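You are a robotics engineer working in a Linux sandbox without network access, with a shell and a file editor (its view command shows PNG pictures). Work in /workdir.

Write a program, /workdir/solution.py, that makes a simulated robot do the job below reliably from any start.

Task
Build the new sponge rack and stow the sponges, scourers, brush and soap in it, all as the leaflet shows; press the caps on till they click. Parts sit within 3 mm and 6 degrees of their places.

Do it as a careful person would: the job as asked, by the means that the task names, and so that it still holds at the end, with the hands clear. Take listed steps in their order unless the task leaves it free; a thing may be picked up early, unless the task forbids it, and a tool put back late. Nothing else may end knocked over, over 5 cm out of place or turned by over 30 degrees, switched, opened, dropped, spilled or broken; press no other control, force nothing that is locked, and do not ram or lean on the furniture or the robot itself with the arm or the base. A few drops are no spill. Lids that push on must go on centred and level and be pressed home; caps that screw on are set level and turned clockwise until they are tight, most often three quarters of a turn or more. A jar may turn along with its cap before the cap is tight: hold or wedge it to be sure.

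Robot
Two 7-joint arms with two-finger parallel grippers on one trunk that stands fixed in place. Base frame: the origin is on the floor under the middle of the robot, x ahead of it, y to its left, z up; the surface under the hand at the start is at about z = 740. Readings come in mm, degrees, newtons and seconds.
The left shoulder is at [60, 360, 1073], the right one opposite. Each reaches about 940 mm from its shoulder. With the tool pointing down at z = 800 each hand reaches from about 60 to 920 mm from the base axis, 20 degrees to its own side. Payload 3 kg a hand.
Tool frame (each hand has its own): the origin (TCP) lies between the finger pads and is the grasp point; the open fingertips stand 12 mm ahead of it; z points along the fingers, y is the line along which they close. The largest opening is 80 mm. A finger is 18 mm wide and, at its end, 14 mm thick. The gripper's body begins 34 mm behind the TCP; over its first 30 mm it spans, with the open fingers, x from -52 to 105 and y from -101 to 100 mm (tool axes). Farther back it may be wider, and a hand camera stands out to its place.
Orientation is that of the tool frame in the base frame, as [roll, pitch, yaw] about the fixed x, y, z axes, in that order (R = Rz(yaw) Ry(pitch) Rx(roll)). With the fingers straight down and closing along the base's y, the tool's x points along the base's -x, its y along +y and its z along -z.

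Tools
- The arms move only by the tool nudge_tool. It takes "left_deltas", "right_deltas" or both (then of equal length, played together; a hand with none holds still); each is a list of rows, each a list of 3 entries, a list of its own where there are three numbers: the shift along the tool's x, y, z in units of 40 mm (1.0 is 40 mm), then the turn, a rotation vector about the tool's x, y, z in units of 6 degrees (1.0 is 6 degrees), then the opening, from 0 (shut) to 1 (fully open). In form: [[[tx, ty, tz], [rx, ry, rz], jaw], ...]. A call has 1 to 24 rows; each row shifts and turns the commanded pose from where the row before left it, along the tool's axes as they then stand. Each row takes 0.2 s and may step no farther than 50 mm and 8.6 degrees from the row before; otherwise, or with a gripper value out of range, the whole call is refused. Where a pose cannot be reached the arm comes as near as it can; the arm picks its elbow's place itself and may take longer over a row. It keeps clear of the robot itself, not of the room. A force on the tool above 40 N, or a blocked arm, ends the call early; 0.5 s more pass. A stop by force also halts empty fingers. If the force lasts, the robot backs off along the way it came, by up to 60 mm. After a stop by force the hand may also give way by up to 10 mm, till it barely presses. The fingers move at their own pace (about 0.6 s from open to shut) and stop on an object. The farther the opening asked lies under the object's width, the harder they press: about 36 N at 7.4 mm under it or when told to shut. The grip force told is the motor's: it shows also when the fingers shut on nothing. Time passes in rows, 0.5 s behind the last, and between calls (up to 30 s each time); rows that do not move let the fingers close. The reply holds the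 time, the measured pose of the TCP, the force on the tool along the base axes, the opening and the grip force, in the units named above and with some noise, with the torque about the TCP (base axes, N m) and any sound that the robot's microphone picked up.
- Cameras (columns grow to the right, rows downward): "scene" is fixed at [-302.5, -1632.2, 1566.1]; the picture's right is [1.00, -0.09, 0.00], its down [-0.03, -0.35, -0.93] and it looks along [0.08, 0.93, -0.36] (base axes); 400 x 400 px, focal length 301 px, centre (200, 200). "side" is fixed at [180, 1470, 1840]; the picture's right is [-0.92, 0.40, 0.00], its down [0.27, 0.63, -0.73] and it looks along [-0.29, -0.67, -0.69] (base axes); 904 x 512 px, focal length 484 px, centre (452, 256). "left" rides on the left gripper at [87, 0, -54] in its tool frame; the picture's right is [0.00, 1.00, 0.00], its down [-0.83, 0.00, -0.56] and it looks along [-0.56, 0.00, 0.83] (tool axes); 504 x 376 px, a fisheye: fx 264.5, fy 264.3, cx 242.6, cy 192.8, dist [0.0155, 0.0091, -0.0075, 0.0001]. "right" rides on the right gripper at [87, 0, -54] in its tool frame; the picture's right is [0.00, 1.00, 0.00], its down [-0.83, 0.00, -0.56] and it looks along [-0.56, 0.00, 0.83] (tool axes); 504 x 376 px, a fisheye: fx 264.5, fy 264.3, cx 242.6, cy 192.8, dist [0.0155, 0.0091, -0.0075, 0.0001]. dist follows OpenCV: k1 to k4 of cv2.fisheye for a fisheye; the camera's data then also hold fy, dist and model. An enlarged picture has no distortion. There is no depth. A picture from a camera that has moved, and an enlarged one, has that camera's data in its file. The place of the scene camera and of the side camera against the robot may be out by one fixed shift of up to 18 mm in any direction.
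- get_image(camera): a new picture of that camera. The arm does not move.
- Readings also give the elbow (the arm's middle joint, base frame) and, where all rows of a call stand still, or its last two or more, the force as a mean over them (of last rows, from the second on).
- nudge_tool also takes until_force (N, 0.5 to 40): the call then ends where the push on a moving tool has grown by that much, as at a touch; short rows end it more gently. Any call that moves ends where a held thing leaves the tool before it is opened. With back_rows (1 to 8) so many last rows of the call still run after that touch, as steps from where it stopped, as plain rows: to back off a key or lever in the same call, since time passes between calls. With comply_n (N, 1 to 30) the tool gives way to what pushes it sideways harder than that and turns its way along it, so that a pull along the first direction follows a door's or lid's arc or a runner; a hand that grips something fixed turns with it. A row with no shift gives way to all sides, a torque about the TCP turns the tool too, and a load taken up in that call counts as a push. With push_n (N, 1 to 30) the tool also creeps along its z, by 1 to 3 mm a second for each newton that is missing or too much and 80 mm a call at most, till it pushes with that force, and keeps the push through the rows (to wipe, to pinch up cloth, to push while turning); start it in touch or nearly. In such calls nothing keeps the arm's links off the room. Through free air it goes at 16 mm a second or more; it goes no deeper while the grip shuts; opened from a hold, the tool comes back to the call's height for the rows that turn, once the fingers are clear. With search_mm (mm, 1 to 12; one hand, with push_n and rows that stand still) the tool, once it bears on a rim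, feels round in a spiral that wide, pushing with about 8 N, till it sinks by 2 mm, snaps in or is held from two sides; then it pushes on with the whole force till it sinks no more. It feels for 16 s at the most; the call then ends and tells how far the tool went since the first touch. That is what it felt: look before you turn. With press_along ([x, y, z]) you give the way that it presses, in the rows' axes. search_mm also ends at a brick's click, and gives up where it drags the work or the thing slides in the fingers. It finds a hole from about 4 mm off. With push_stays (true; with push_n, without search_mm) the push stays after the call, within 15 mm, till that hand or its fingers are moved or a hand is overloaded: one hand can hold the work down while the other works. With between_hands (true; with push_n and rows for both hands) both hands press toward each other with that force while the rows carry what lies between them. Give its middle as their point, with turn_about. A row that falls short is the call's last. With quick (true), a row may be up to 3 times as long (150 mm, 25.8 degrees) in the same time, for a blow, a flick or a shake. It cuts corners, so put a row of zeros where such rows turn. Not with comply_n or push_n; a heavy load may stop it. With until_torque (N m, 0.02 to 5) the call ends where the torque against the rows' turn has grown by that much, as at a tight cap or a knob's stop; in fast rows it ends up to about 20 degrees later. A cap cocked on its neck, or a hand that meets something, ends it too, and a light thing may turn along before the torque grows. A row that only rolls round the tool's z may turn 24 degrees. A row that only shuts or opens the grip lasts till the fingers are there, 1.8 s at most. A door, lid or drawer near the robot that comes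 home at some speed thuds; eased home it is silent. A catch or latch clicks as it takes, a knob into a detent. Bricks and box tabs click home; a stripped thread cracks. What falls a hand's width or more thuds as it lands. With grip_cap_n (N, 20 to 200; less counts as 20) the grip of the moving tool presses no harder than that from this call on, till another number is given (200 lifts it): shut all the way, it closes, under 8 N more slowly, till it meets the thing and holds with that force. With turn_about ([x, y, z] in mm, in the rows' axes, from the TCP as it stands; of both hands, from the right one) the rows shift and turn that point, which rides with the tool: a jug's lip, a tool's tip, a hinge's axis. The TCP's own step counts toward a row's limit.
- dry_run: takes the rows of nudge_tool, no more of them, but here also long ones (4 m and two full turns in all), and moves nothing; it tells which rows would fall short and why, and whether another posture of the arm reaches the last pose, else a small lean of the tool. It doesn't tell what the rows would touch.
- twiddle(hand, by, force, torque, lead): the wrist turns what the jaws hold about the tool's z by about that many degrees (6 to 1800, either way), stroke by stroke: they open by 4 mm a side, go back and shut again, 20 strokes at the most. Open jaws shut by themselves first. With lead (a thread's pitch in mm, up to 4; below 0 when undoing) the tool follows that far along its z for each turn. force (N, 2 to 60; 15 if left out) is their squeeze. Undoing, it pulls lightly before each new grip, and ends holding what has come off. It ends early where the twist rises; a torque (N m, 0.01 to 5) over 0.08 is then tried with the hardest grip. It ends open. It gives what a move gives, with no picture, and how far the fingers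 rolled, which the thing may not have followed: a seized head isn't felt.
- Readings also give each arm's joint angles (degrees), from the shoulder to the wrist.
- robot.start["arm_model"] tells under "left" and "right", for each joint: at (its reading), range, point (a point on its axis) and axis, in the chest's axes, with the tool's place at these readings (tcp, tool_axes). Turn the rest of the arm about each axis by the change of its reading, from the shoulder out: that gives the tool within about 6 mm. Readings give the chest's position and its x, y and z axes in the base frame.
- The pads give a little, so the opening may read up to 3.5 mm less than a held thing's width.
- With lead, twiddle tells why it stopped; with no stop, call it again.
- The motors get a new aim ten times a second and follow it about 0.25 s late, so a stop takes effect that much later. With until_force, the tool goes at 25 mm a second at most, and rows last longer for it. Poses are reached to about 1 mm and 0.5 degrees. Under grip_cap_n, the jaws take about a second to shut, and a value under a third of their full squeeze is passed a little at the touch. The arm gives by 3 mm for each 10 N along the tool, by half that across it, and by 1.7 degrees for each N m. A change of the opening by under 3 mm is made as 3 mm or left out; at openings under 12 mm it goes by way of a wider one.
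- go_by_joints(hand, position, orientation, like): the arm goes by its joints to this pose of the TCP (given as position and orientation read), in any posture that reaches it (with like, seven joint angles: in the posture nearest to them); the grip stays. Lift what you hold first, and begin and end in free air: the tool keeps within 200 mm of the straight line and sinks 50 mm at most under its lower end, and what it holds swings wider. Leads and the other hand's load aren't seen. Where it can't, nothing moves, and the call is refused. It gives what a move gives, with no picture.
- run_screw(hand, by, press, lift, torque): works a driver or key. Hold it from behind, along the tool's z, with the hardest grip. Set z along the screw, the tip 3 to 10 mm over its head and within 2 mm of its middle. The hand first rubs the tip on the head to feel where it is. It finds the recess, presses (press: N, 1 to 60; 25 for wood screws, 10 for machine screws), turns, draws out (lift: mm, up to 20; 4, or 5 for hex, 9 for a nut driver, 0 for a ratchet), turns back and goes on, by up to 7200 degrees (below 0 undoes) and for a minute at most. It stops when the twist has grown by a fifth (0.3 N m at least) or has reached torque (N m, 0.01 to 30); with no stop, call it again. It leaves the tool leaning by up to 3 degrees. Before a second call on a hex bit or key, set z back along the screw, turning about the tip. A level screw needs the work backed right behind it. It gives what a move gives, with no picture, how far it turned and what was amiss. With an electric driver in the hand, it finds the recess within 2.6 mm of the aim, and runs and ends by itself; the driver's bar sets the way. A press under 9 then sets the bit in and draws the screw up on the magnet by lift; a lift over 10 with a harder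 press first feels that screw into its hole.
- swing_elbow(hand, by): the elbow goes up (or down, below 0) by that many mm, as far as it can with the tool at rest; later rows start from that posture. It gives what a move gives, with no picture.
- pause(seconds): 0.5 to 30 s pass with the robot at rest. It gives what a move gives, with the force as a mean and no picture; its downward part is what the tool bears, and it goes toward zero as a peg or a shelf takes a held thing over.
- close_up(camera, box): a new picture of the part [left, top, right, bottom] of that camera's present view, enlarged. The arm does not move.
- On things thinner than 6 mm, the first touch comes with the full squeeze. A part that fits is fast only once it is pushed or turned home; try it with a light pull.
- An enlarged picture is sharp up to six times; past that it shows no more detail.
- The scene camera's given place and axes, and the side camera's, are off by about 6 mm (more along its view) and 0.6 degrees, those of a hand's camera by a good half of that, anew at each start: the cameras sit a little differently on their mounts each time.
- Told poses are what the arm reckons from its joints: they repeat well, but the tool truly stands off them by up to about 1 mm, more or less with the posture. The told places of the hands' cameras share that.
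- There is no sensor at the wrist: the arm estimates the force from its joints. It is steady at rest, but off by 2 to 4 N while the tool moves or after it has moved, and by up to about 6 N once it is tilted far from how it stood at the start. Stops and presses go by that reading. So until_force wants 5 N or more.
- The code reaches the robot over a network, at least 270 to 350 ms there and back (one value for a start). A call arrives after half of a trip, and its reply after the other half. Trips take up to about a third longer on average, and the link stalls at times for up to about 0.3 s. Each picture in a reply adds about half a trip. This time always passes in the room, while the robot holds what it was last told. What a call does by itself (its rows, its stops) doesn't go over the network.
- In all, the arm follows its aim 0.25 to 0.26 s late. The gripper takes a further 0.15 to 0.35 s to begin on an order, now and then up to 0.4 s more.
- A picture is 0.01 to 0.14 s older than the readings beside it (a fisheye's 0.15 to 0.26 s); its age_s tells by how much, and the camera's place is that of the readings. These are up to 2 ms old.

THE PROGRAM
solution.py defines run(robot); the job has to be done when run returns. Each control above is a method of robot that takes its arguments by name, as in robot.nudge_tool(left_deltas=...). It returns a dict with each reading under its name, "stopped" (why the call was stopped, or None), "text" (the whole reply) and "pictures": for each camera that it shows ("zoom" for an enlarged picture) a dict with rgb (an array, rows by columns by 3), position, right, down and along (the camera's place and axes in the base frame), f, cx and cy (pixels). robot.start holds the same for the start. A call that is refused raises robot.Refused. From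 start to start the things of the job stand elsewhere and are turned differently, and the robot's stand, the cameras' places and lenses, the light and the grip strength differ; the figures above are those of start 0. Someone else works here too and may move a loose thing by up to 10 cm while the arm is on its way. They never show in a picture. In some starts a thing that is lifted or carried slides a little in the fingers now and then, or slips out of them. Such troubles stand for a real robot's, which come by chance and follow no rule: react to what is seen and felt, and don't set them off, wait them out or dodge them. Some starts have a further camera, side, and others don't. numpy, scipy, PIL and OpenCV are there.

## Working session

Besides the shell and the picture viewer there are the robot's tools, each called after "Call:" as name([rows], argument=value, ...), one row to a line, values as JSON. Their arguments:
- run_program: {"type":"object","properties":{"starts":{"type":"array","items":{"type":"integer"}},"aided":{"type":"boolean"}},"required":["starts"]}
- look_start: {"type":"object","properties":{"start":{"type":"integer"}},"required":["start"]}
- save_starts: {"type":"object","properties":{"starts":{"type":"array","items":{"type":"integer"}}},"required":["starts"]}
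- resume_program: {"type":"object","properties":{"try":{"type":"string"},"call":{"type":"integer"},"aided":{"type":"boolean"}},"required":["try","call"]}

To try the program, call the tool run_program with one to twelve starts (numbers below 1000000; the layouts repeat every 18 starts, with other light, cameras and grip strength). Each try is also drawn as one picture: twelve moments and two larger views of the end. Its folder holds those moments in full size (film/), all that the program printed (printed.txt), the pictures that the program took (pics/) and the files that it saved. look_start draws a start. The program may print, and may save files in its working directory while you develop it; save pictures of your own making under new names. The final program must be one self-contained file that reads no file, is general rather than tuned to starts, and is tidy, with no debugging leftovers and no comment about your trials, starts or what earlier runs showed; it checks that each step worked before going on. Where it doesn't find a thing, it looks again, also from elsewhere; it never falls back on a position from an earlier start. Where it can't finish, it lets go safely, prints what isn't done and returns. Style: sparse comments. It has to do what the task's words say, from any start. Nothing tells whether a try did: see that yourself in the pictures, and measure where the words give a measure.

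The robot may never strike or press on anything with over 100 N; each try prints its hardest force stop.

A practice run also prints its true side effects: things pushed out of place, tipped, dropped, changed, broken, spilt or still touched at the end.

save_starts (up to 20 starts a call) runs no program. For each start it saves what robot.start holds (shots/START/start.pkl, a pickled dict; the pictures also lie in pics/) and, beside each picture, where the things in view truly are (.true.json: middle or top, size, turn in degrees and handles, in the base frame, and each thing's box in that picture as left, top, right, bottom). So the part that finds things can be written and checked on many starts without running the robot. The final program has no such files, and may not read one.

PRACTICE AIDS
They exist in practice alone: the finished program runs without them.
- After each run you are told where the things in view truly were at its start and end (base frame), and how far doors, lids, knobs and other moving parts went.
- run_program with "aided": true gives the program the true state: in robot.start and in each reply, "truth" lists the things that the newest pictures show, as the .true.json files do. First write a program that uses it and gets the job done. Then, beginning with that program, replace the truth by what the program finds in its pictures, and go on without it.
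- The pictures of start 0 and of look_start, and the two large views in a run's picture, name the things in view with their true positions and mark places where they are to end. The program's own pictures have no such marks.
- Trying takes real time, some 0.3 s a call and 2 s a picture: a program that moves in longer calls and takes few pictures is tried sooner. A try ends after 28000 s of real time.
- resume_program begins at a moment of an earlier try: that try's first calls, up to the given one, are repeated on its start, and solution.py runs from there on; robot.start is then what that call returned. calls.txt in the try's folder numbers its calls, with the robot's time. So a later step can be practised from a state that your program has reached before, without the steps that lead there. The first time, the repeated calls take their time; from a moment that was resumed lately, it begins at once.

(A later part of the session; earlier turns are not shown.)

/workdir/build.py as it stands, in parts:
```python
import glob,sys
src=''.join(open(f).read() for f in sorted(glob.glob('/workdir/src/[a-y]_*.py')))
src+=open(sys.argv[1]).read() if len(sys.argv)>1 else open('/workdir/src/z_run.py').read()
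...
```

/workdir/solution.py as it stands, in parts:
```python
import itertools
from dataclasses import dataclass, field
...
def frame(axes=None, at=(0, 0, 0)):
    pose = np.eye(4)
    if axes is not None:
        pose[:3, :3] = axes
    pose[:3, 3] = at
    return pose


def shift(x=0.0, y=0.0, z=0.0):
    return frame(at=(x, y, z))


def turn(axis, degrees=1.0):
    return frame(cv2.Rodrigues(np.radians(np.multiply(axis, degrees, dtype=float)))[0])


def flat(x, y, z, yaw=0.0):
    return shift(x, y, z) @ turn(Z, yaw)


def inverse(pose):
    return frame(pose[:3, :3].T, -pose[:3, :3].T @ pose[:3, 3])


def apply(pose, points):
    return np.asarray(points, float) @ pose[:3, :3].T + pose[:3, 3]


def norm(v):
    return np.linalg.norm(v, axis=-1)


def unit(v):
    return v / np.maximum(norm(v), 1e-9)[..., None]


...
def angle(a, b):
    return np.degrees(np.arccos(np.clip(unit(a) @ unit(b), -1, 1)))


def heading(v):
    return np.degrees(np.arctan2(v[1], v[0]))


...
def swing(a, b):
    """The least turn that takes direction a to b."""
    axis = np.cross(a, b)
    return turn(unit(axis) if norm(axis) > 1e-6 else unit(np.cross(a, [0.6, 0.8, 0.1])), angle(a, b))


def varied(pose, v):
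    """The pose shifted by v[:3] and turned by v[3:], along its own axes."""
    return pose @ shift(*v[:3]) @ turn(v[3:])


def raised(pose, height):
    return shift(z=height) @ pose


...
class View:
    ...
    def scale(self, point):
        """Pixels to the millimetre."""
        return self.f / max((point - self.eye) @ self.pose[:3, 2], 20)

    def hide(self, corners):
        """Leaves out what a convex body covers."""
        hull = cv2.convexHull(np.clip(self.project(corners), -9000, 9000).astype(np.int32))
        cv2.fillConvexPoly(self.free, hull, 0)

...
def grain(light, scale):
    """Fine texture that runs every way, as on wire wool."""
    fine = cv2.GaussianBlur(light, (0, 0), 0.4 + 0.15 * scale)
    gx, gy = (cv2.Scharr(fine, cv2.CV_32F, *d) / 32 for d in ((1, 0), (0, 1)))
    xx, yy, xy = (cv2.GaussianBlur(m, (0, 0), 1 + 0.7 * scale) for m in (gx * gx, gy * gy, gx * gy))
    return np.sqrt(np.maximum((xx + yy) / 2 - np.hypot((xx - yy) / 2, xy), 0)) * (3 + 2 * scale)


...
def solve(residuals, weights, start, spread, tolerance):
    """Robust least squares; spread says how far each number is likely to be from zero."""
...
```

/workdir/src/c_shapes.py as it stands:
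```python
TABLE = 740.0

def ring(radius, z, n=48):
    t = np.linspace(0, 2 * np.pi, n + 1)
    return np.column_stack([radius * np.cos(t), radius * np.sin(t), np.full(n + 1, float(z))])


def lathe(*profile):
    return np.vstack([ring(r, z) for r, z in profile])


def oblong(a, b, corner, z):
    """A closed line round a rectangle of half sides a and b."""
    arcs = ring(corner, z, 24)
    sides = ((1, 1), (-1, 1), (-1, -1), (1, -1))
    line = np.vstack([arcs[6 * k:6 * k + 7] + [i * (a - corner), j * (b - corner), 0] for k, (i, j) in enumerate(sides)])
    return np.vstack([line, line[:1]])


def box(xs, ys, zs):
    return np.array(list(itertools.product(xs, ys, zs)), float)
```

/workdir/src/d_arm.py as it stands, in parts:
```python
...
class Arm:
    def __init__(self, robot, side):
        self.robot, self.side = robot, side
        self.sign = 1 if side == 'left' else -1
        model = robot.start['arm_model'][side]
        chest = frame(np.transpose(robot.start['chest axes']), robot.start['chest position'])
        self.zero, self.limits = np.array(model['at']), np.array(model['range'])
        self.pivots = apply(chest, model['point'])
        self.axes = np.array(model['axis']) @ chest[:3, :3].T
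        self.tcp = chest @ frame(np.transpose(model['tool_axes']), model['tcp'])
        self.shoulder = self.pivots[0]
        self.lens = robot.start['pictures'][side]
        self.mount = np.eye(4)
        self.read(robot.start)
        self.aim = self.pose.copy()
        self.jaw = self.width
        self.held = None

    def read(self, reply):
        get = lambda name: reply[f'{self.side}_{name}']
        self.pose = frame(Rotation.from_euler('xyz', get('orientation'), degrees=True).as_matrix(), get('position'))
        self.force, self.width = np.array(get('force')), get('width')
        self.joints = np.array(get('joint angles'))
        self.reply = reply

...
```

View /workdir/v/a.png

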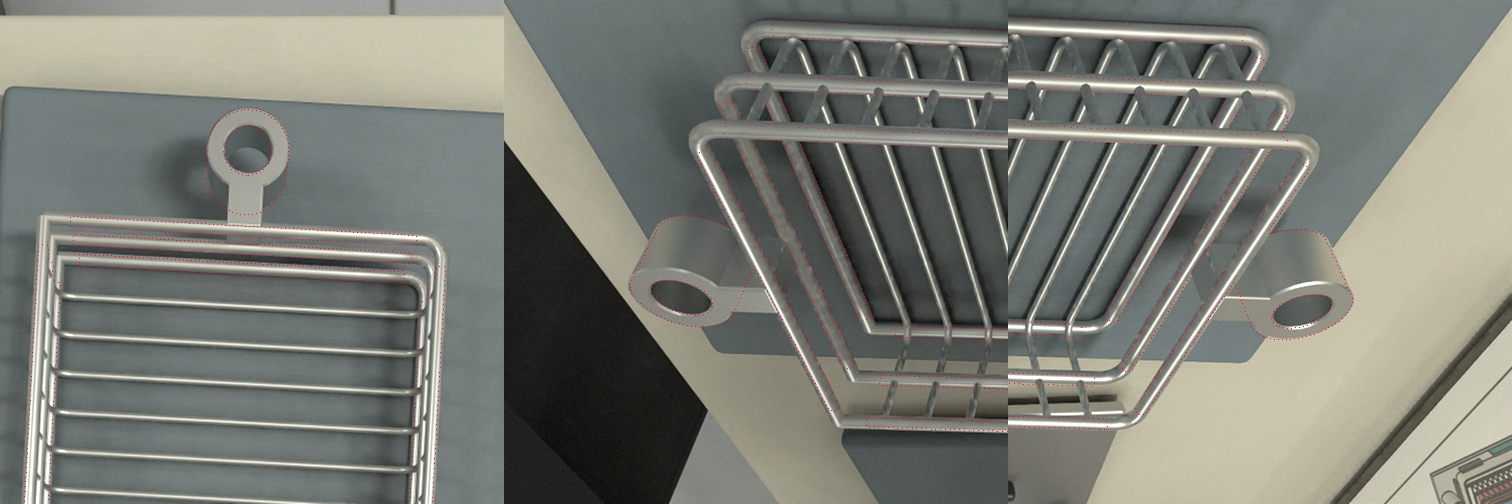

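```bash
cd /workdir; cp -r src src_old; cat > src/a_geom.py <<'E'
import itertools
from dataclasses import dataclass, field

import cv2
import numpy as np
from scipy import ndimage
from scipy.spatial import ConvexHull, cKDTree
from scipy.spatial.transform import Rotation

X, Y, Z = np.eye(3)
TABLE = 740.0
MAT = 750.0


class Trouble(Exception):
    """A step did not work out; it may be tried again."""


E
sed -n '/^# -.* poses/,$p' src_old/a_geom.py >> src/a_geom.py
python - <<'E'
s=open('/workdir/src/a_geom.py').read()
s=s.replace('''def raised(pose, height):''','''def about(centre, change):
    """The change, made in the frame centre."""
    return centre @ change @ inverse(centre)


def tilt(pose):
    return angle(pose[:3, 2], Z)


def raised(pose, height):''')
open('/workdir/src/a_geom.py','w').write(s)
E
cat > src/b_vision.py <<'E'
# ---------------------------------------------------------------- pictures and edge fitting

def contrast(a, b):
    return (a - b) / (a + b + 20)


CUES = {
    'dark': lambda r, g, b: -0.4 * np.log(r + g + b + 60),
    'light': lambda r, g, b: 0.6 * np.log(r + g + b + 60),
    'edge': lambda r, g, b: 0.5 * np.log(np.dstack([r, g, b]) + 20),
    'red': lambda r, g, b: contrast(r, np.maximum(g, b)),
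    'green': lambda r, g, b: contrast(g, np.maximum(r, b)),
    'blue': lambda r, g, b: contrast(b, np.maximum(r, g)),
    'yellow': lambda r, g, b: contrast(np.minimum(r, g), b),
    'teal': lambda r, g, b: contrast(np.minimum(g, b), r),
    'wood': lambda r, g, b: contrast(r, b),
}


class View:
    """An enlarged (pinhole) picture of a hand's camera; mount is that camera's calibration."""

    def __init__(self, picture, mount, distance):
        self.rgb = picture['rgb']
        self.f = picture['f']
        self.centre = np.array([picture['cx'], picture['cy']]) - 0.5
        axes = Rotation.from_matrix(np.column_stack([picture[k] for k in ('right', 'down', 'along')]))
        self.told = frame(axes.as_matrix(), picture['position'])
        self.mount = mount
        self.detail = self.f / distance
        self.cues = {}
        self.free = np.ones(self.rgb.shape[:2], np.uint8)

    @property
    def pose(self):
        return self.told @ self.mount

    @property
    def eye(self):
        return self.pose[:3, 3]

    def project(self, points):
        local = apply(inverse(self.pose), points)
        return local[..., :2] / np.maximum(local[..., 2:], 1.0) * self.f + self.centre

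    def on_plane(self, pixels, z):
        pixels = np.asarray(pixels, float)
        rays = np.concatenate([(pixels - self.centre) / self.f, np.ones_like(pixels[..., :1])], -1)
        rays = rays @ self.pose[:3, :3].T
        return self.eye + rays * (z - self.eye[2]) / np.minimum(rays[..., 2:], -1e-3)

    def scale(self, points):
        """Pixels to the millimetre."""
        return self.f / np.maximum((points - self.eye) @ self.pose[:3, 2], 20)

    def hide(self, corners):
        """Leaves out what a convex body covers."""
        hull = cv2.convexHull(np.clip(self.project(corners), -9000, 9000).astype(np.int32))
        cv2.fillConvexPoly(self.free, hull, 0)

    def without(self, bodies):
        other = copy.copy(self)
        other.free = self.free.copy()
        for corners in bodies:
            other.hide(corners)
        return other

    def shows(self, pixels):
        return sample(self.free, pixels, cv2.INTER_NEAREST) > 0

    def cue(self, name):
        if name not in self.cues:
            rgb = self.rgb.astype(np.float32)
            if name == 'grain':
                self.cues[name] = grain(np.log(rgb.sum(2) + 60), self.detail)
            else:
                self.cues[name] = CUES[name](*cv2.GaussianBlur(rgb, (0, 0), 0.7 + 0.08 * self.detail).transpose(2, 0, 1))
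        return self.cues[name]


def grain(light, scale):
    """Fine texture that runs every way, as on wire wool."""
    fine = cv2.GaussianBlur(light, (0, 0), 0.4 + 0.15 * scale)
    gx, gy = (cv2.Scharr(fine, cv2.CV_32F, *d) / 32 for d in ((1, 0), (0, 1)))
    xx, yy, xy = (cv2.GaussianBlur(m, (0, 0), 1 + 0.7 * scale) for m in (gx * gx, gy * gy, gx * gy))
    return np.sqrt(np.maximum((xx + yy) / 2 - np.hypot((xx - yy) / 2, xy), 0)) * (3 + 2 * scale)


def sample(image, pixels, how=cv2.INTER_LINEAR, border=cv2.BORDER_CONSTANT):
    spots = np.asarray(pixels, np.float32).reshape(-1, 2)
    padded = np.zeros((len(spots) // 1024 + 1, 1024, 2), np.float32)
    padded.reshape(-1, 2)[:len(spots)] = spots
    values = cv2.remap(image, padded, None, how, borderMode=border)
    return values.reshape(-1, *image.shape[2:])[:len(spots)].reshape(np.shape(pixels)[:-1] + image.shape[2:])


class Shape:
    """What of a thing makes edges: convex bodies, wires, and rims that show from the side they face."""

    def __init__(self):
        self.points = np.zeros((0, 3))
        self.parts = []

    def add(self, kind, points, cue='edge', facing=None):
        self.parts.append((len(self.points) + np.arange(len(points)), kind, cue, facing))
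        self.points = np.vstack([self.points, points])
        return self

    def body(self, points, cue='edge'):
        return self.add('body', points, cue)

    def rim(self, points, facing=None, cue='edge'):
        return self.add('rim', points, cue, facing)

    def wire(self, a, b, radius, cue='light'):
        ends = np.vstack([ring(radius, z, 8) for z in (0, norm(np.subtract(b, a)))])
        return self.add('wire', apply(shift(*a) @ swing(Z, np.subtract(b, a)), ends), cue)

    def cloud(self, step=4.0):
        """Points all over the thing."""
        spots = []
        for ids, kind, _, _ in self.parts:
            corners = self.points[ids]
            if kind == 'rim':
                faces = np.stack([corners[:-1], corners[1:], corners[1:]], 1)
            else:
                faces = corners[ConvexHull(corners, qhull_options='QJ').simplices]
            for face in faces:
                t = np.linspace(0, 1, int(norm(face - np.roll(face, 1, 0)).max() / step * 1.5) + 2)
                u, v = (k.ravel() for k in np.meshgrid(t, t))
                spots.append((np.column_stack([u, v, 1 - u - v]) @ face)[u + v <= 1.001])
        spots = np.vstack(spots)
        spots = spots[np.argsort(-norm(spots - spots.mean(0)))]
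        return spots[np.unique(np.floor(spots / step), axis=0, return_index=True)[1]]

    def edges(self, view, pose, spacing, masked=True):
        """Spots on the visible edges, as (vertex, vertex, share), their cues and their outward normals."""
        pixels = view.project(apply(pose, self.points))
        eye = apply(inverse(pose), view.eye)
        hulls = {k: ids[cv2.convexHull(np.float32(pixels[ids]), clockwise=True, returnPoints=False)[:, 0]]
                 for k, (ids, kind, _, _) in enumerate(self.parts) if kind != 'rim'}
        bodies = {k: norm(self.points[ids].mean(0) - eye) for k, (ids, kind, _, _) in enumerate(self.parts) if kind == 'body'}
        found = []
        for k, (ids, kind, cue, facing) in enumerate(self.parts):
            if cue is None or (facing is not None and unit(eye - self.points[ids[0]]) @ facing < 0.15):
                continue
            line = ids if kind == 'rim' else np.append(hulls[k], hulls[k][0])
            steps = np.diff(pixels[line], axis=0)
            length = np.append(0, np.cumsum(norm(steps) + 1e-9))
            at = np.arange(spacing / 2, length[-1], max(spacing, length[-1] / 600))
            i = np.searchsorted(length, at) - 1
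            share = (at - length[i]) / (length[i + 1] - length[i])
            spots = pixels[line[i]] + steps[i] * share[:, None]
            keep = view.shows(spots) if masked else np.ones(len(spots), bool)
            for other, distance in bodies.items() if kind == 'body' else ():
                if other != k and (distance < bodies[k] or self.parts[other][2] == cue):
                    keep &= ~inside(pixels[hulls[other]], spots)
            if keep.any():
                found.append((line[i][keep], line[i + 1][keep], share[keep], cue, outward(steps[i])[keep]))
        return found


def outward(steps):
    return unit(steps)[:, ::-1] * [-1, 1]


def inside(hull, spots):
    sides = outward(np.roll(hull, -1, 0) - hull)
    return (spots @ sides.T - (sides * hull).sum(1)).max(1, initial=-1e9) < 1.5


class Match:
    """For spots on a shape's edges, the picture's edge within reach (mm)."""

    def __init__(self, shape, pose, view, reach, spacing=7):
        self.shape, self.view = shape, view
        found = shape.edges(view, pose, spacing) or [(np.zeros(0, int), np.zeros(0, int), np.zeros(0), 'dark', np.zeros((0, 2)))]
        self.a, self.b, self.share, self.normals = (np.concatenate([part[k] for part in found]) for k in (0, 1, 2, 4))
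        cues = np.concatenate([[part[3]] * len(part[0]) for part in found])
        points = self.points(pose)
        spots, self.scale = view.project(points), view.scale(points)
        spans = reach * self.scale[:, None] + 2
        offsets = np.arange(-int(spans.max(initial=2)) - 1, int(spans.max(initial=2)) + 2.0)
        strength = np.zeros((len(spots), len(offsets)))
        for cue in set(cues):
            strength[cues == cue] = self.strength(cue, spots[cues == cue], self.normals[cues == cue], offsets)
        middle = strength[:, 1:-1]
        peaks = middle * (middle >= strength[:, :-2]) * (middle > strength[:, 2:]) * (abs(offsets[1:-1]) <= spans)
        rows, k = np.arange(len(spots)), (np.sqrt(peaks) * np.exp(-(offsets[1:-1] / spans) ** 2)).argmax(1)
        low, top, high = (strength[rows, k + d] for d in range(3))
        offset = offsets[k + 1] + np.clip((high - low) / (4 * top - 2 * low - 2 * high + 1e-9), -0.5, 0.5)
        self.targets = spots + self.normals * offset[:, None]
        self.weights = np.clip(peaks[rows, k] / 0.035 - 0.15, 0, 1)

    def points(self, pose):
        a, b = self.shape.points[self.a], self.shape.points[self.b]
        return apply(pose, a + (b - a) * (self.share[:, None]))

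    def strength(self, cue, spots, normals, offsets):
        along = normals[:, ::-1] * [1, -1]
        grid = spots[:, None] + normals[:, None] * np.arange(offsets[0] - 1, offsets[-1] + 2)[:, None]
        profile = sum(sample(self.view.cue(cue), grid + along[:, None] * k, border=cv2.BORDER_REPLICATE)
                      for k in (-3, -1.5, 0, 1.5, 3)) / 5
        fall = profile[:, :-2] - profile[:, 2:]
        return (norm(fall) / 1.7 if cue == 'edge' else np.maximum(fall, 0)) * self.view.shows(grid[:, 1:-1])

    def misfits(self, pose):
        return ((self.view.project(self.points(pose)) - self.targets) * self.normals).sum(1) / self.scale


def adjust(sights, spread, reach, finest, rounds=6):
    """Finds the numbers that draw shapes onto the pictures' edges; spread says how large each is likely to be.

    A sight is (shape, view, the shape's pose as a function of the numbers, the view's own likely offset).
    Gives the numbers and, for each sight, how well each spot on its edges agrees.
    """
    free, count = np.flatnonzero(spread), np.count_nonzero(spread)
    prior = np.diag(1 / np.concatenate([np.array(spread)[free], *[(slack, slack, 0.15) for *_, slack in sights]]) ** 2)
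    v, own = np.zeros(len(spread)), np.zeros((len(sights), 3))
    for near in np.geomspace(reach, finest, rounds):
        misfits, slopes, weights = [], [], []
        for k, (shape, view, place, _) in enumerate(sights):
            offset = shift(*view.pose[:3, :2] @ own[k, :2])
            match = Match(shape, offset @ place(v), view, near)
            misfit = match.misfits(offset @ place(v))
            slope = np.zeros((len(misfit), len(prior)))
            for column, step in enumerate(np.eye(len(v))[free]):
                slope[:, column] = (match.misfits(offset @ place(v + 0.01 * step)) - misfit) / 0.01
            slope[:, count + 3 * k:count + 3 * k + 3] = np.column_stack([match.normals, np.ones(len(misfit))])
            misfits.append(misfit + own[k, 2])
            slopes.append(slope)
            weights.append(match.weights)
        r, jacobian, weight = map(np.concatenate, (misfits, slopes, weights))
        step = np.zeros(len(prior))
        for _ in range(6):
            weighted = jacobian.T * weight / (1 + (2 * (r + jacobian @ step) / near) ** 2) ** 1.5 / (0.4 + near) ** 2
            step = -np.linalg.solve(weighted @ jacobian + prior, weighted @ r + prior @ np.append(v[free], own))
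        v[free] += step[:count]
        own += step[count:].reshape(-1, 3)
    return v, [w * (abs(r + slope @ step) < finest) for w, r, slope in zip(weights, misfits, slopes)]


def fit(shape, pose, views, centre, spread, reach=4.0, finest=0.5, slack=0.5):
    """Moves the pose, about the frame centre, onto the edges. Gives it and the share of its edges that agree."""
    def place(v):
        return varied(centre, v) @ inverse(centre) @ pose

    v, agreed = adjust([(shape, view, place, slack) for view in views], spread, reach, finest)
    agreed = np.concatenate(agreed)
    return place(v), agreed.sum() / max(len(agreed), 30)


# ---------------------------------------------------------------- searching the worktop

CELL = 2.0
WORKTOP = np.array([[220.0, -560.0], [900.0, 900.0]])


def grid(region, z, cell=CELL):
    x, y = np.meshgrid(*(np.arange(a, b, cell) for a, b in np.transpose(region)), indexing='ij')
    return np.dstack([x, y, np.full_like(x, z)])


def edge_maps(view, cue, pixels):
    """For 16 headings, where an edge that faces that way stands out in a plan of the picture."""
    blurred = cv2.GaussianBlur(view.cue(cue), (0, 0), 0.3 * CELL * view.detail)
    plan = sample(blurred, pixels, border=cv2.BORDER_REPLICATE).reshape(*pixels.shape[:2], -1)
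    gx, gy = np.gradient(plan, axis=(0, 1))
    seen = view.shows(pixels)
    maps = []
    for t in np.arange(16) * np.pi / 8:
        fall, across = -gx * np.cos(t) - gy * np.sin(t), norm(gx * np.sin(t) - gy * np.cos(t))
        fall = (norm(fall) if cue == 'edge' else fall[..., 0]) - across
        strength = np.clip(fall / (0.08 if cue == 'edge' else 0.05), 0, 1).astype(np.float32) * seen
        strength = cv2.GaussianBlur(cv2.dilate(strength, np.ones((3, 3))), (0, 0), 0.8)
        maps.append(strength - 0.7 * cv2.blur(strength, (21, 21)))
    return np.array(maps)


def scan(shape, lies, views, region, count):
    """The poses in the region, among the given lies, that the views' edges speak for most."""
    cells = grid(region, 0)
    size = np.array(cells.shape[:2])
    scores = np.zeros((len(lies), *size), np.float32)
    heights = np.array([apply(lie, shape.points)[:, 2] for lie in lies])
    levels = np.round((heights.min(1) + heights.max(1)) / 4) * 2
    pad = int(np.ptp(shape.points, axis=0).max() * 0.8 / CELL) + 8
    for view, level in itertools.product(views, np.unique(levels)):
        seen = view.shows(view.project(cells + level * Z))
        if not seen.any():
            continue
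        low, high = np.argwhere(seen).min(0), np.argwhere(seen).max(0) + 1
        pixels = view.project(grid(region[0] + CELL * np.array([low - pad, high + pad - 0.5]), level))
        maps = {cue: edge_maps(view, cue, pixels) for _, _, cue, _ in shape.parts if cue}
        lively = np.max([m.max(0) for cue, m in maps.items() if cue != 'edge' or len(maps) == 1], 0) > 0.5
        lively = cv2.blur(np.float32(lively), (pad, pad))[pad:-pad, pad:-pad] * pad > 1
        chosen = np.flatnonzero(levels == level)
        scores[chosen] -= 0.15 * seen
        tile = int(np.clip(14 * (view.eye[2] - level) / np.ptp(heights[chosen[0]]), 40, 200) / CELL)
        for corner in itertools.product(*map(range, low, high, (tile, tile))):
            (i, j), (m, n) = corner - low, np.minimum(tile, high - corner)
            if not lively[i:i + m, j:j + n].any():
                continue
            middle = cells[corner[0] + m // 2, corner[1] + n // 2]
            for k in chosen:
                marks = template(shape, shift(*middle) @ lies[k], view, level, middle, pad)
                total = sum(maps[cue][way, i + di:i + di + m, j + dj:j + dj + n] for cue, way, di, dj in marks)
                scores[k, corner[0]:corner[0] + m, corner[1]:corner[1] + n] += total / max(len(marks), 1)
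    best = scores.max(0)
    poses = []
    while len(poses) < count and best.max() > 0.08:
        i, j = np.unravel_index(best.argmax(), size)
        poses.append(shift(*cells[i, j]) @ lies[scores[:, i, j].argmax()])
        best[max(i - 7, 0):i + 8, max(j - 7, 0):j + 8] = 0
    return poses


def template(shape, pose, view, level, origin, pad):
    """The shape's edges in a plan at that level, as (cue, heading, cell, cell)."""
    pixels = view.project(apply(pose, shape.points))
    marks = []
    for a, b, share, cue, normals in shape.edges(view, pose, np.ptp(pixels, axis=0).sum() / 24 + 1, masked=False):
        spots = pixels[a] + (pixels[b] - pixels[a]) * share[:, None]
        at = view.on_plane(spots, level)
        out = view.on_plane(spots + normals, level) - at
        along = unit(view.on_plane(spots + normals[:, ::-1] * [1, -1], level) - at)
        out -= along * (out * along).sum(1, keepdims=True)
        places = np.clip(np.round((at - origin)[:, :2] / CELL).astype(int) + pad, 0, 2 * pad)
        marks += zip([cue] * len(at), np.round(heading(out.T) / 22.5).astype(int) % 16, *places.T)
    return marks


E
sed -i 's/^import itertools/import copy\nimport itertools/' src/a_geom.py
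rm src/c_shapes.py; cat > src/c_parts.py <<'E'
# ---------------------------------------------------------------- the parts (origin: middle of the underside)

def ring(radius, z, n=48):
    t = np.linspace(0, 2 * np.pi, n + 1)
    return np.column_stack([radius * np.cos(t), radius * np.sin(t), np.full(n + 1, float(z))])


def lathe(*profile):
    return np.vstack([ring(r, z) for r, z in profile])


def oblong(a, b, corner, z):
    """A closed line round a rectangle of half sides a and b."""
    arcs = ring(corner, z, 24)
    sides = ((1, 1), (-1, 1), (-1, -1), (1, -1))
    line = np.vstack([arcs[6 * k:6 * k + 7] + [i * (a - corner), j * (b - corner), 0] for k, (i, j) in enumerate(sides)])
    return np.vstack([line, line[:1]])


def box(xs, ys, zs):
    return np.array(list(itertools.product(xs, ys, zs)), float)


@dataclass(eq=False)
class Kind:
    name: str
    shape: Shape
    period: int = 180           # degrees of turn after which it looks the same; 0 if it is round
    holds: tuple = ()           # (point between the pads, the hand's heading or None for any, width)
    squeeze: float = 200        # newtons at the most
    give: float = 3.5           # how much thinner it reads in the grip
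    rolls: bool = False         # it may lie on its side
    rough: float = 0.5          # how well its outline is known

    def __post_init__(self):
        self.cloud = self.shape.cloud()
        self.low, self.high = self.shape.points.min(0), self.shape.points.max(0)
        self.middle = np.array([0, 0, self.high[2] / 2])
        self.size = norm(self.shape.points - self.middle).max()
        self.hull = self.shape.points[ConvexHull(self.shape.points).vertices]

    def lies(self, level):
        """The ways it can rest at that level."""
        step = min(np.degrees(8 / self.size), 30)
        poses = [flat(0, 0, level, yaw) for yaw in np.arange(0, self.period or 1, step)]
        if self.rolls:
            on_side = shift(z=self.high[0]) @ turn(Y, 90) @ shift(*-self.middle)
            poses += [flat(0, 0, level, yaw) @ on_side for yaw in np.arange(0, 360, step)]
        return poses


def base_shape():
    def rib(x, y, a, b):
        return np.vstack([oblong(a, b, 0.8, 7), oblong(a, b, 0.8, 12.2), oblong(a - 0.7, b - 0.7, 0.3, 13)]) + [x, y, 0]

    shape = Shape().rim(oblong(150, 55, 0.3, 7), Z).body(box((-40, 40), (-55, -49.5), (7, 13.7)), 'teal')
    for i in (1, -1):
        for points in rib(i * 114, 0, 1.7, 30), rib(i * 80, 45.8, 20, 1.7), rib(i * 80, -45.8, 20, 1.7):
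            shape.body(points, 'dark')
        shape.body(lathe((12.5, 7), (12.5, 27)) + i * PITCH * X, None)
        for radius, z in (12.5, 27), (10.3, 27), (8.5, 25.2):
            shape.rim(ring(radius, z) + i * PITCH * X, Z)
    return shape


def leaflet_shape():
    lean = shift(z=6.5) @ turn(X, 60)
    shape = Shape().rim(apply(lean, oblong(210, 149, 0.1, 0) + 149 * Y))
    for x in np.linspace(-201, 201, 5):
        shape.wire(*apply(lean, [(x, 3, 0), (x, 268, 0)]), 0.6, 'dark')
    for y in np.linspace(3, 268, 4):
        shape.wire(*apply(lean, [(-201, y, 0), (201, y, 0)]), 0.6, 'dark')
    board = apply(lean, box((-211, 211), (0, 300), (-6, 0)))
    return shape.add('wire', board, None).add('wire', box((-211, 211), (0, 190), (0, 4)), None)


def pan_shape():
    shape = Shape().rim(oblong(110.4, 42.2, 8.6, 16), Z).rim(oblong(108.4, 40.2, 6.6, 16), Z)
    return shape.rim(oblong(109.5, 41.3, 8, 8), cue=None).rim(oblong(108.5, 40.2, 7, 0), cue=None)


def post_shape(shoulder, top):
    shape = Shape().body(lathe((7.3, 0), (8, 0.7), (8, shoulder - 0.5), (7.5, shoulder)))
    return shape.body(lathe((5, shoulder), (5, top - 1.5), (3.5, top))).rim(ring(3.5, top), Z)


def basket_shape(dividers):
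    shape = Shape()
    for i in (1, -1):
        shape.body(lathe((9.5, 16), (9.5, 30)) + i * PITCH * X).rim(ring(5.5, 30) + i * PITCH * X, Z)
        for z in 1.6, 16.5, 28.5:
            shape.wire((-112, i * 46.1, z), (112, i * 46.1, z), 1.35).wire((i * 116, -42, z), (i * 116, 42, z), 1.35)
    for x, z in itertools.product(dividers, (16.5, 28.5)):
        shape.wire((x, -43, z), (x, 43, z), 1.2)
    return shape


def sponge(colour, height):
    layers = (41.6, 24.8, 0), (43.6, 26.8, 2), (43.6, 26.8, height - 8), (42.8, 25.9, height)
    shape = Shape().body(np.vstack([oblong(a, b, 5, z) for a, b, z in layers]), colour)
    holds = [((x, 0, height - 6), 0, 53) for x in (0, -10, 10)]
    return Kind(f'{colour} sponge', shape, 180, holds, squeeze=20, give=25, rough=0.9)


def cap_shape():
    shape = Shape().body(lathe((10.1, 0), (10.6, 0.5), (10.6, 16.8), (9.9, 18.8), (8.1, 19.7)), 'teal')
    return shape.rim(ring(5, 0), -Z)


def soap_shape():
    shape = Shape().body(lathe((19, 0), (21.1, 2), (21.1, 62), (19, 67), (12.7, 74.7)))
    shape.body(lathe((10.7, 74.7), (10.7, 84.1)), 'teal').body(lathe((8.5, 94.5), (8.5, 99.8), (6.5, 102.8)), 'teal')
    return shape.body(Shape().wire((0, -5, 98.4), (0, -19.5, 97.4), 2.7).points, 'teal')


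def brush_shape():
    shape = Shape().body(lathe((21, 22.3), (21, 28.2), (18, 31)), 'wood')
    shape.body(lathe((11.5, 31), (13, 52), (9, 56)), 'wood').rim(ring(9, 56), Z)
    return shape.body(lathe((20, 0), (18, 22)), None)


def scourer_shape():
    t = np.radians(np.arange(-90, 91, 15))
    return Shape().body(lathe(*zip(7 + 15.4 * np.cos(t), 17 + 17 * np.sin(t))), 'grain')


PITCH = 134.0
BASE = Kind('base', base_shape(), 360)
LEAFLET = Kind('leaflet', leaflet_shape(), 360, rough=1.5)
PAN = Kind('drip pan', pan_shape(), 180,
           [((x, y, z), 0, 2) for z in (14, 17) for x in (0, -22, 22, -44, 44) for y in (41, -41)])
SHORT_POST = Kind('short post', post_shape(40, 72), 0, [((0, 0, 39), None, 16)], rolls=True)
TALL_POST = Kind('tall post', post_shape(84, 108), 0, [((0, 0, 76), None, 16)], rolls=True)
SPONGE_BASKET = Kind('sponge basket', basket_shape([0]), 180, [((0, 0, 22.5), 90, 2.4)])
BRUSH_BASKET = Kind('brush basket', basket_shape([-58, 0, 58]), 180, [((0, 0, 22.5), 90, 2.4)])
YELLOW, GREEN, RED, BLUE = sponge('yellow', 28), sponge('green', 28), sponge('red', 24), sponge('blue', 22)
CAP = Kind('cap', cap_shape(), 0, [((0, 0, 11), None, 21)], rolls=True, rough=0.35)
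SOAP = Kind('soap', soap_shape(), 360, [((0, 0, 85), None, 21), ((0, 0, 50), None, 42)], rolls=True)
BRUSH = Kind('brush', brush_shape(), 0, [((0, 0, 45), None, 25)], rolls=True)
SCOURER = Kind('scourer', scourer_shape(), 0, [((0, 0, 20), None, 44)], squeeze=20, give=25, rough=1.5)
STOCK = [SPONGE_BASKET, BRUSH_BASKET, PAN, SOAP, YELLOW, GREEN, RED, BLUE, BRUSH, SCOURER, SCOURER,
         TALL_POST, TALL_POST, SHORT_POST, SHORT_POST, CAP, CAP]


E
cat > dev.py <<'E'
import glob,pickle,json,os,sys,time
for _f in sorted(glob.glob('/workdir/src/[a-y]_*.py')): exec(compile(open(_f).read(),_f,'exec'))
from PIL import Image
np.set_printoptions(suppress=True,linewidth=200)
def load(f): return pickle.load(open(f,'rb'))
def tile(ims,out='v/a.png',cols=4,scale=1):
    ims=[cv2.resize(i,None,fx=scale,fy=scale,interpolation=cv2.INTER_AREA) for i in ims]
    w=max(i.shape[1] for i in ims);h=max(i.shape[0] for i in ims)
    M=np.zeros((h*((len(ims)+cols-1)//cols),w*cols,3),np.uint8)
    for k,i in enumerate(ims): M[(k//cols)*h:(k//cols)*h+i.shape[0],(k%cols)*w:(k%cols)*w+i.shape[1]]=i
    Image.fromarray(M).save(out)
def draw(view,items,label='',spacing=4):
    im=np.clip(255*(view.rgb/230.)**0.8,0,255).astype(np.uint8)
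    for shape,pose in items:
        P=apply(pose,shape.points)
        for a,b,s,cue,n in shape.edges(view,pose,spacing):
            for u in view.project(P[a]+(P[b]-P[a])*s[:,None]): im[int(np.clip(round(u[1]),0,im.shape[0]-1)),int(np.clip(round(u[0]),0,im.shape[1]-1))]=(255,0,60)
    cv2.putText(im,label,(3,14),0,.5,(255,255,0)); return im
def show(p): return np.round([*p[:3,3],heading(p[:3,0]),angle(p[:3,2],Z)],1).tolist()
def truth(s):
    things={}
    for f in glob.glob(f'/workdir/shots/{s}/pics/*.true.json'):
        for t in json.load(open(f))['things']: things[(t['name'],tuple(t['centre']))]=t
    return list(things.values())
E
time python -c "
exec(open('dev.py').read())
for k in [BASE,LEAFLET]+STOCK: print(k.name,len(k.cloud),len(k.lies(0)),k.size.round())"
```

```text
base 921 126 160.0
leaflet 29348 247 314.0
sponge basket 1380 57 144.0
brush basket 1556 57 144.0
drip pan 612 46 116.0
soap 1054 88 55.0
yellow sponge 1099 20 51.0
green sponge 1099 20 51.0
red sponge 1026 20 50.0
blue sponge 891 20 50.0
brush 700 29 34.0
scourer 448 1 22.0
scourer 448 1 22.0
tall post 379 44 54.0
tall post 379 44 54.0
short post 249 30 37.0
short post 249 30 37.0
cap 124 13 14.0
cap 124 13 14.0
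real	0m4.365s
user	0m4.208s
sys	0m0.212s
```

```bash
cd /workdir; python - <<'E'
s=open('src/c_parts.py').read()
s=s.replace('''        self.cloud = self.shape.cloud()
''','').replace('''        self.hull = self''','''        self.cloud = self.shape.cloud(max(4, self.size / 35))
        self.hull = self''')
open('src/c_parts.py','w').write(s)
E
cat > t6.py <<'E'
exec(open('dev.py').read())
def find(kind,views,known,region=WORKTOP,lies=None,log=None):
    views=[v.without([apply(p,k.middle+(k.hull-k.middle)*(1+3/k.size)) for k,p in known]) for v in views]
    out=[]
    for pose in scan(kind.shape,lies or kind.lies(747),views,region,5):
        c=shift(*apply(pose,kind.middle))
        p,sh=fit(kind.shape,pose,views,c,[8,8,5,5,5,8] if kind not in(BASE,LEAFLET) else [8,8,5,0,0,3],8,1.2,2.0)
        out.append((round(sh,2),p))
    return out
for s in map(int,sys.argv[1:]):
    M=shift(z=-7)
    V=[View(load(f'runs/006_start{s}/{n}.pkl'),M,450) for n in 'R1 R2 L1 L2'.split()]
    T=truth(s); known=[]; t0=time.time(); line=''
    for kind in [BASE]+[BRUSH_BASKET,SPONGE_BASKET]+STOCK[2:]:
        t=time.time()
        lies=[flat(0,0,740,y) for y in range(-111,-68,3)] if kind is BASE else None
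        out=find(kind,V,known,lies=lies)
        if not out: print(kind.name,'none'); continue
        sh,p=max(out,key=lambda o:o[0]); known.append((kind,p))
        c=apply(p,kind.middle); tt=min(T,key=lambda t:norm(c-t['centre']))
        ok=kind.name.split()[0] in tt['name'] and norm(c-tt['centre'])<12
        line+=f" {kind.name[:7]}:{norm(c-tt['centre']):.0f}{'' if ok or kind is CAP else ' BAD '+tt['name']}{[float(o[0]) for o in out[:3]]}"+(f'{time.time()-t:.0f}s' if time.time()-t>3 else '')
    print(s,round(time.time()-t0),line)
    tile([draw(v,[(k.shape,p) for k,p in known]) for v in V],f'v/s{s}.png')
E
(OMP_NUM_THREADS=1 python t6.py 0 2 4 & OMP_NUM_THREADS=1 python t6.py 1 3 5; wait)
```

```text
1 97  base:7[0.87, 0.49, 0.3]13s brush b:8[0.17, 0.68, 0.12]19s sponge :7[0.73, 0.28, 0.23]16s drip pa:68 BAD rack base[0.4, 0.36, 0.48]3s soap:9[0.72, 0.36, 0.37]20s yellow :8[0.85, 0.53, 0.32] green s:4[0.63, 0.45, 0.16] red spo:6[0.9, 0.34, 0.31] blue sp:7[0.57, 0.41, 0.38] brush:10[0.5, 0.27, 0.06] scourer:10[0.29, 0.57, 0.32] scourer:167 BAD wire scourer[0.29, 0.32, 0.25] tall po:23 BAD blue dish sponge[0.68, 0.33, 0.7]5s tall po:6[0.68, 0.33, 0.48]5s short p:27 BAD yellow dish sponge[0.45, 0.52, 0.46]4s short p:7[0.45, 0.52, 0.51]4s cap:133[0.59, 0.43, 0.38] cap:79[0.43, 0.27, 0.38]
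3 97  base:4[0.81, 0.44, 0.43]12s brush b:7[0.3, 0.59, 0.26]18s sponge :102 BAD sponge basket[0.26, 0.21, 0.29]16s drip pa:51 BAD rack base[0.59, 0.56, 0.47]3s soap:4[0.81, 0.23, 0.32]21s yellow :6[0.77, 0.41, 0.38] green s:5[0.75, 0.46, 0.25] red spo:4[0.84, 0.29, 0.22] blue sp:5[0.79, 0.45, 0.45] brush:5[0.5, 0.35, 0.23] scourer:5[0.54, 0.47, 0.28] scourer:9[0.47, 0.27, 0.28] tall po:7[0.68, 0.49, 0.42]5s tall po:89 BAD tall post[0.49, 0.37, 0.0]5s short p:105 BAD tall post[0.7, 0.53, 0.44]4s short p:81 BAD tall post[0.53, 0.36, 0.57]4s cap:62[0.4, 0.5, 0.41] cap:175[0.4, 0.41, 0.16]
5 100  base:10[0.82, 0.61, 0.24]12s brush b:10[0.15, 0.16, 0.6]19s sponge :58 BAD rack base[0.17, 0.28, 0.29]16s drip pa:11[0.46, 0.48, 0.35]3s soap:2[0.86, 0.42, 0.41]22s yellow :7[0.85, 0.38, 0.52] green s:2[0.62, 0.31, 0.18] red spo:2[0.87, 0.49, 0.18] blue sp:7[0.78, 0.52, 0.24] brush:3[0.67, 0.37, 0.13] scourer:8[0.53, 0.38, 0.27] scourer:14 BAD pot brush[0.38, 0.27, 0.23] tall po:2[0.76, 0.6, 0.71]5s tall po:27 BAD yellow dish sponge[0.6, 0.71, 0.45]5s short p:28 BAD red dish sponge[0.43, 0.47, 0.57]4s short p:6[0.43, 0.47, 0.45]4s cap:95[0.56, 0.5, 0.4] cap:83[0.5, 0.32, 0.4]
0 101  base:5[0.82, 0.46, 0.28]13s brush b:3 BAD sponge basket[0.81, 0.16, 0.61]20s sponge :3 BAD brush basket[0.17, 0.5, 0.16]17s drip pa:5[0.55, 0.27, 0.49]3s soap:90 BAD tall post[0.6, 0.46, 0.68]21s yellow :9 BAD red dish sponge[0.87, 0.94, 0.38] green s:7[0.78, 0.44, 0.44] red spo:7[1.0, 0.45, 0.4] blue sp:7[0.67, 0.43, 0.32] brush:14 BAD pot brush[0.5, 0.36, 0.31]3s scourer:13 BAD wire scourer[0.44, 0.24, 0.16] scourer:4[0.44, 0.24, 0.16] tall po:73 BAD drip pan[0.54, 0.46, 0.49]5s tall po:47 BAD wire scourer[0.54, 0.46, 0.49]5s short p:4[0.46, 0.37, 0.56]4s short p:23 BAD tall post[0.46, 0.37, 0.42]4s cap:85[0.45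, 0.37, 0.28] cap:85[0.37, 0.05, 0.28]
2 100  base:7[0.8, 0.47, 0.31]13s brush b:4 BAD sponge basket[0.17, 0.58, 0.15]19s sponge :68 BAD rack base[0.18, 0.14, 0.16]17s drip pa:7[0.42, 0.41, 0.41]3s soap:8[0.76, 0.62, 0.4]22s yellow :3 BAD red dish sponge[0.8, 0.84, 0.35] green s:2[0.79, 0.32, 0.49] red spo:6[0.97, 0.28, 0.29] blue sp:5[0.7, 0.32, 0.37] brush:10[0.5, 0.28, 0.39] scourer:6[0.4, 0.49, 0.33] scourer:159 BAD rack base[0.4, 0.3, 0.33] tall po:3[0.47, 0.72, 0.73]5s tall po:142 BAD rack base[0.47, 0.72, 0.43]5s short p:81 BAD wire scourer[0.39, 0.54, 0.54]4s short p:31 BAD blue dish sponge[0.39, 0.54, 0.47]4s cap:80[0.59, 0.5, 0.33] cap:92[0.5, 0.33, 0.3]
4 99  base:12 BAD rack base[0.68, 0.45, 0.38]12s brush b:11 BAD sponge basket[0.17, 0.55, 0.15]19s sponge :65 BAD rack base[0.17, 0.16, 0.14]17s drip pa:61 BAD sponge basket[0.56, 0.57, 0.5]3s soap:4[0.89, 0.7, 0.46]20s yellow :4 BAD red dish sponge[0.74, 0.79, 0.47] green s:2[0.93, 0.39, 0.4] red spo:7[0.92, 0.45, 0.43] blue sp:3[0.93, 0.42, 0.43] brush:4[0.79, 0.31, 0.41] scourer:10[0.47, 0.46, 0.38] scourer:3[0.46, 0.38, 0.31] tall po:4[0.68, 0.4, 0.58]5s tall po:124 BAD sponge basket[0.36, 0.4, 0.58]5s short p:33 BAD blue dish sponge[0.51, 0.33, 0.56]4s short p:129 BAD rack base[0.51, 0.33, 0.56]4s cap:110[0.4, 0.38, 0.26] cap:118[0.38, 0.26, 0.07]
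```

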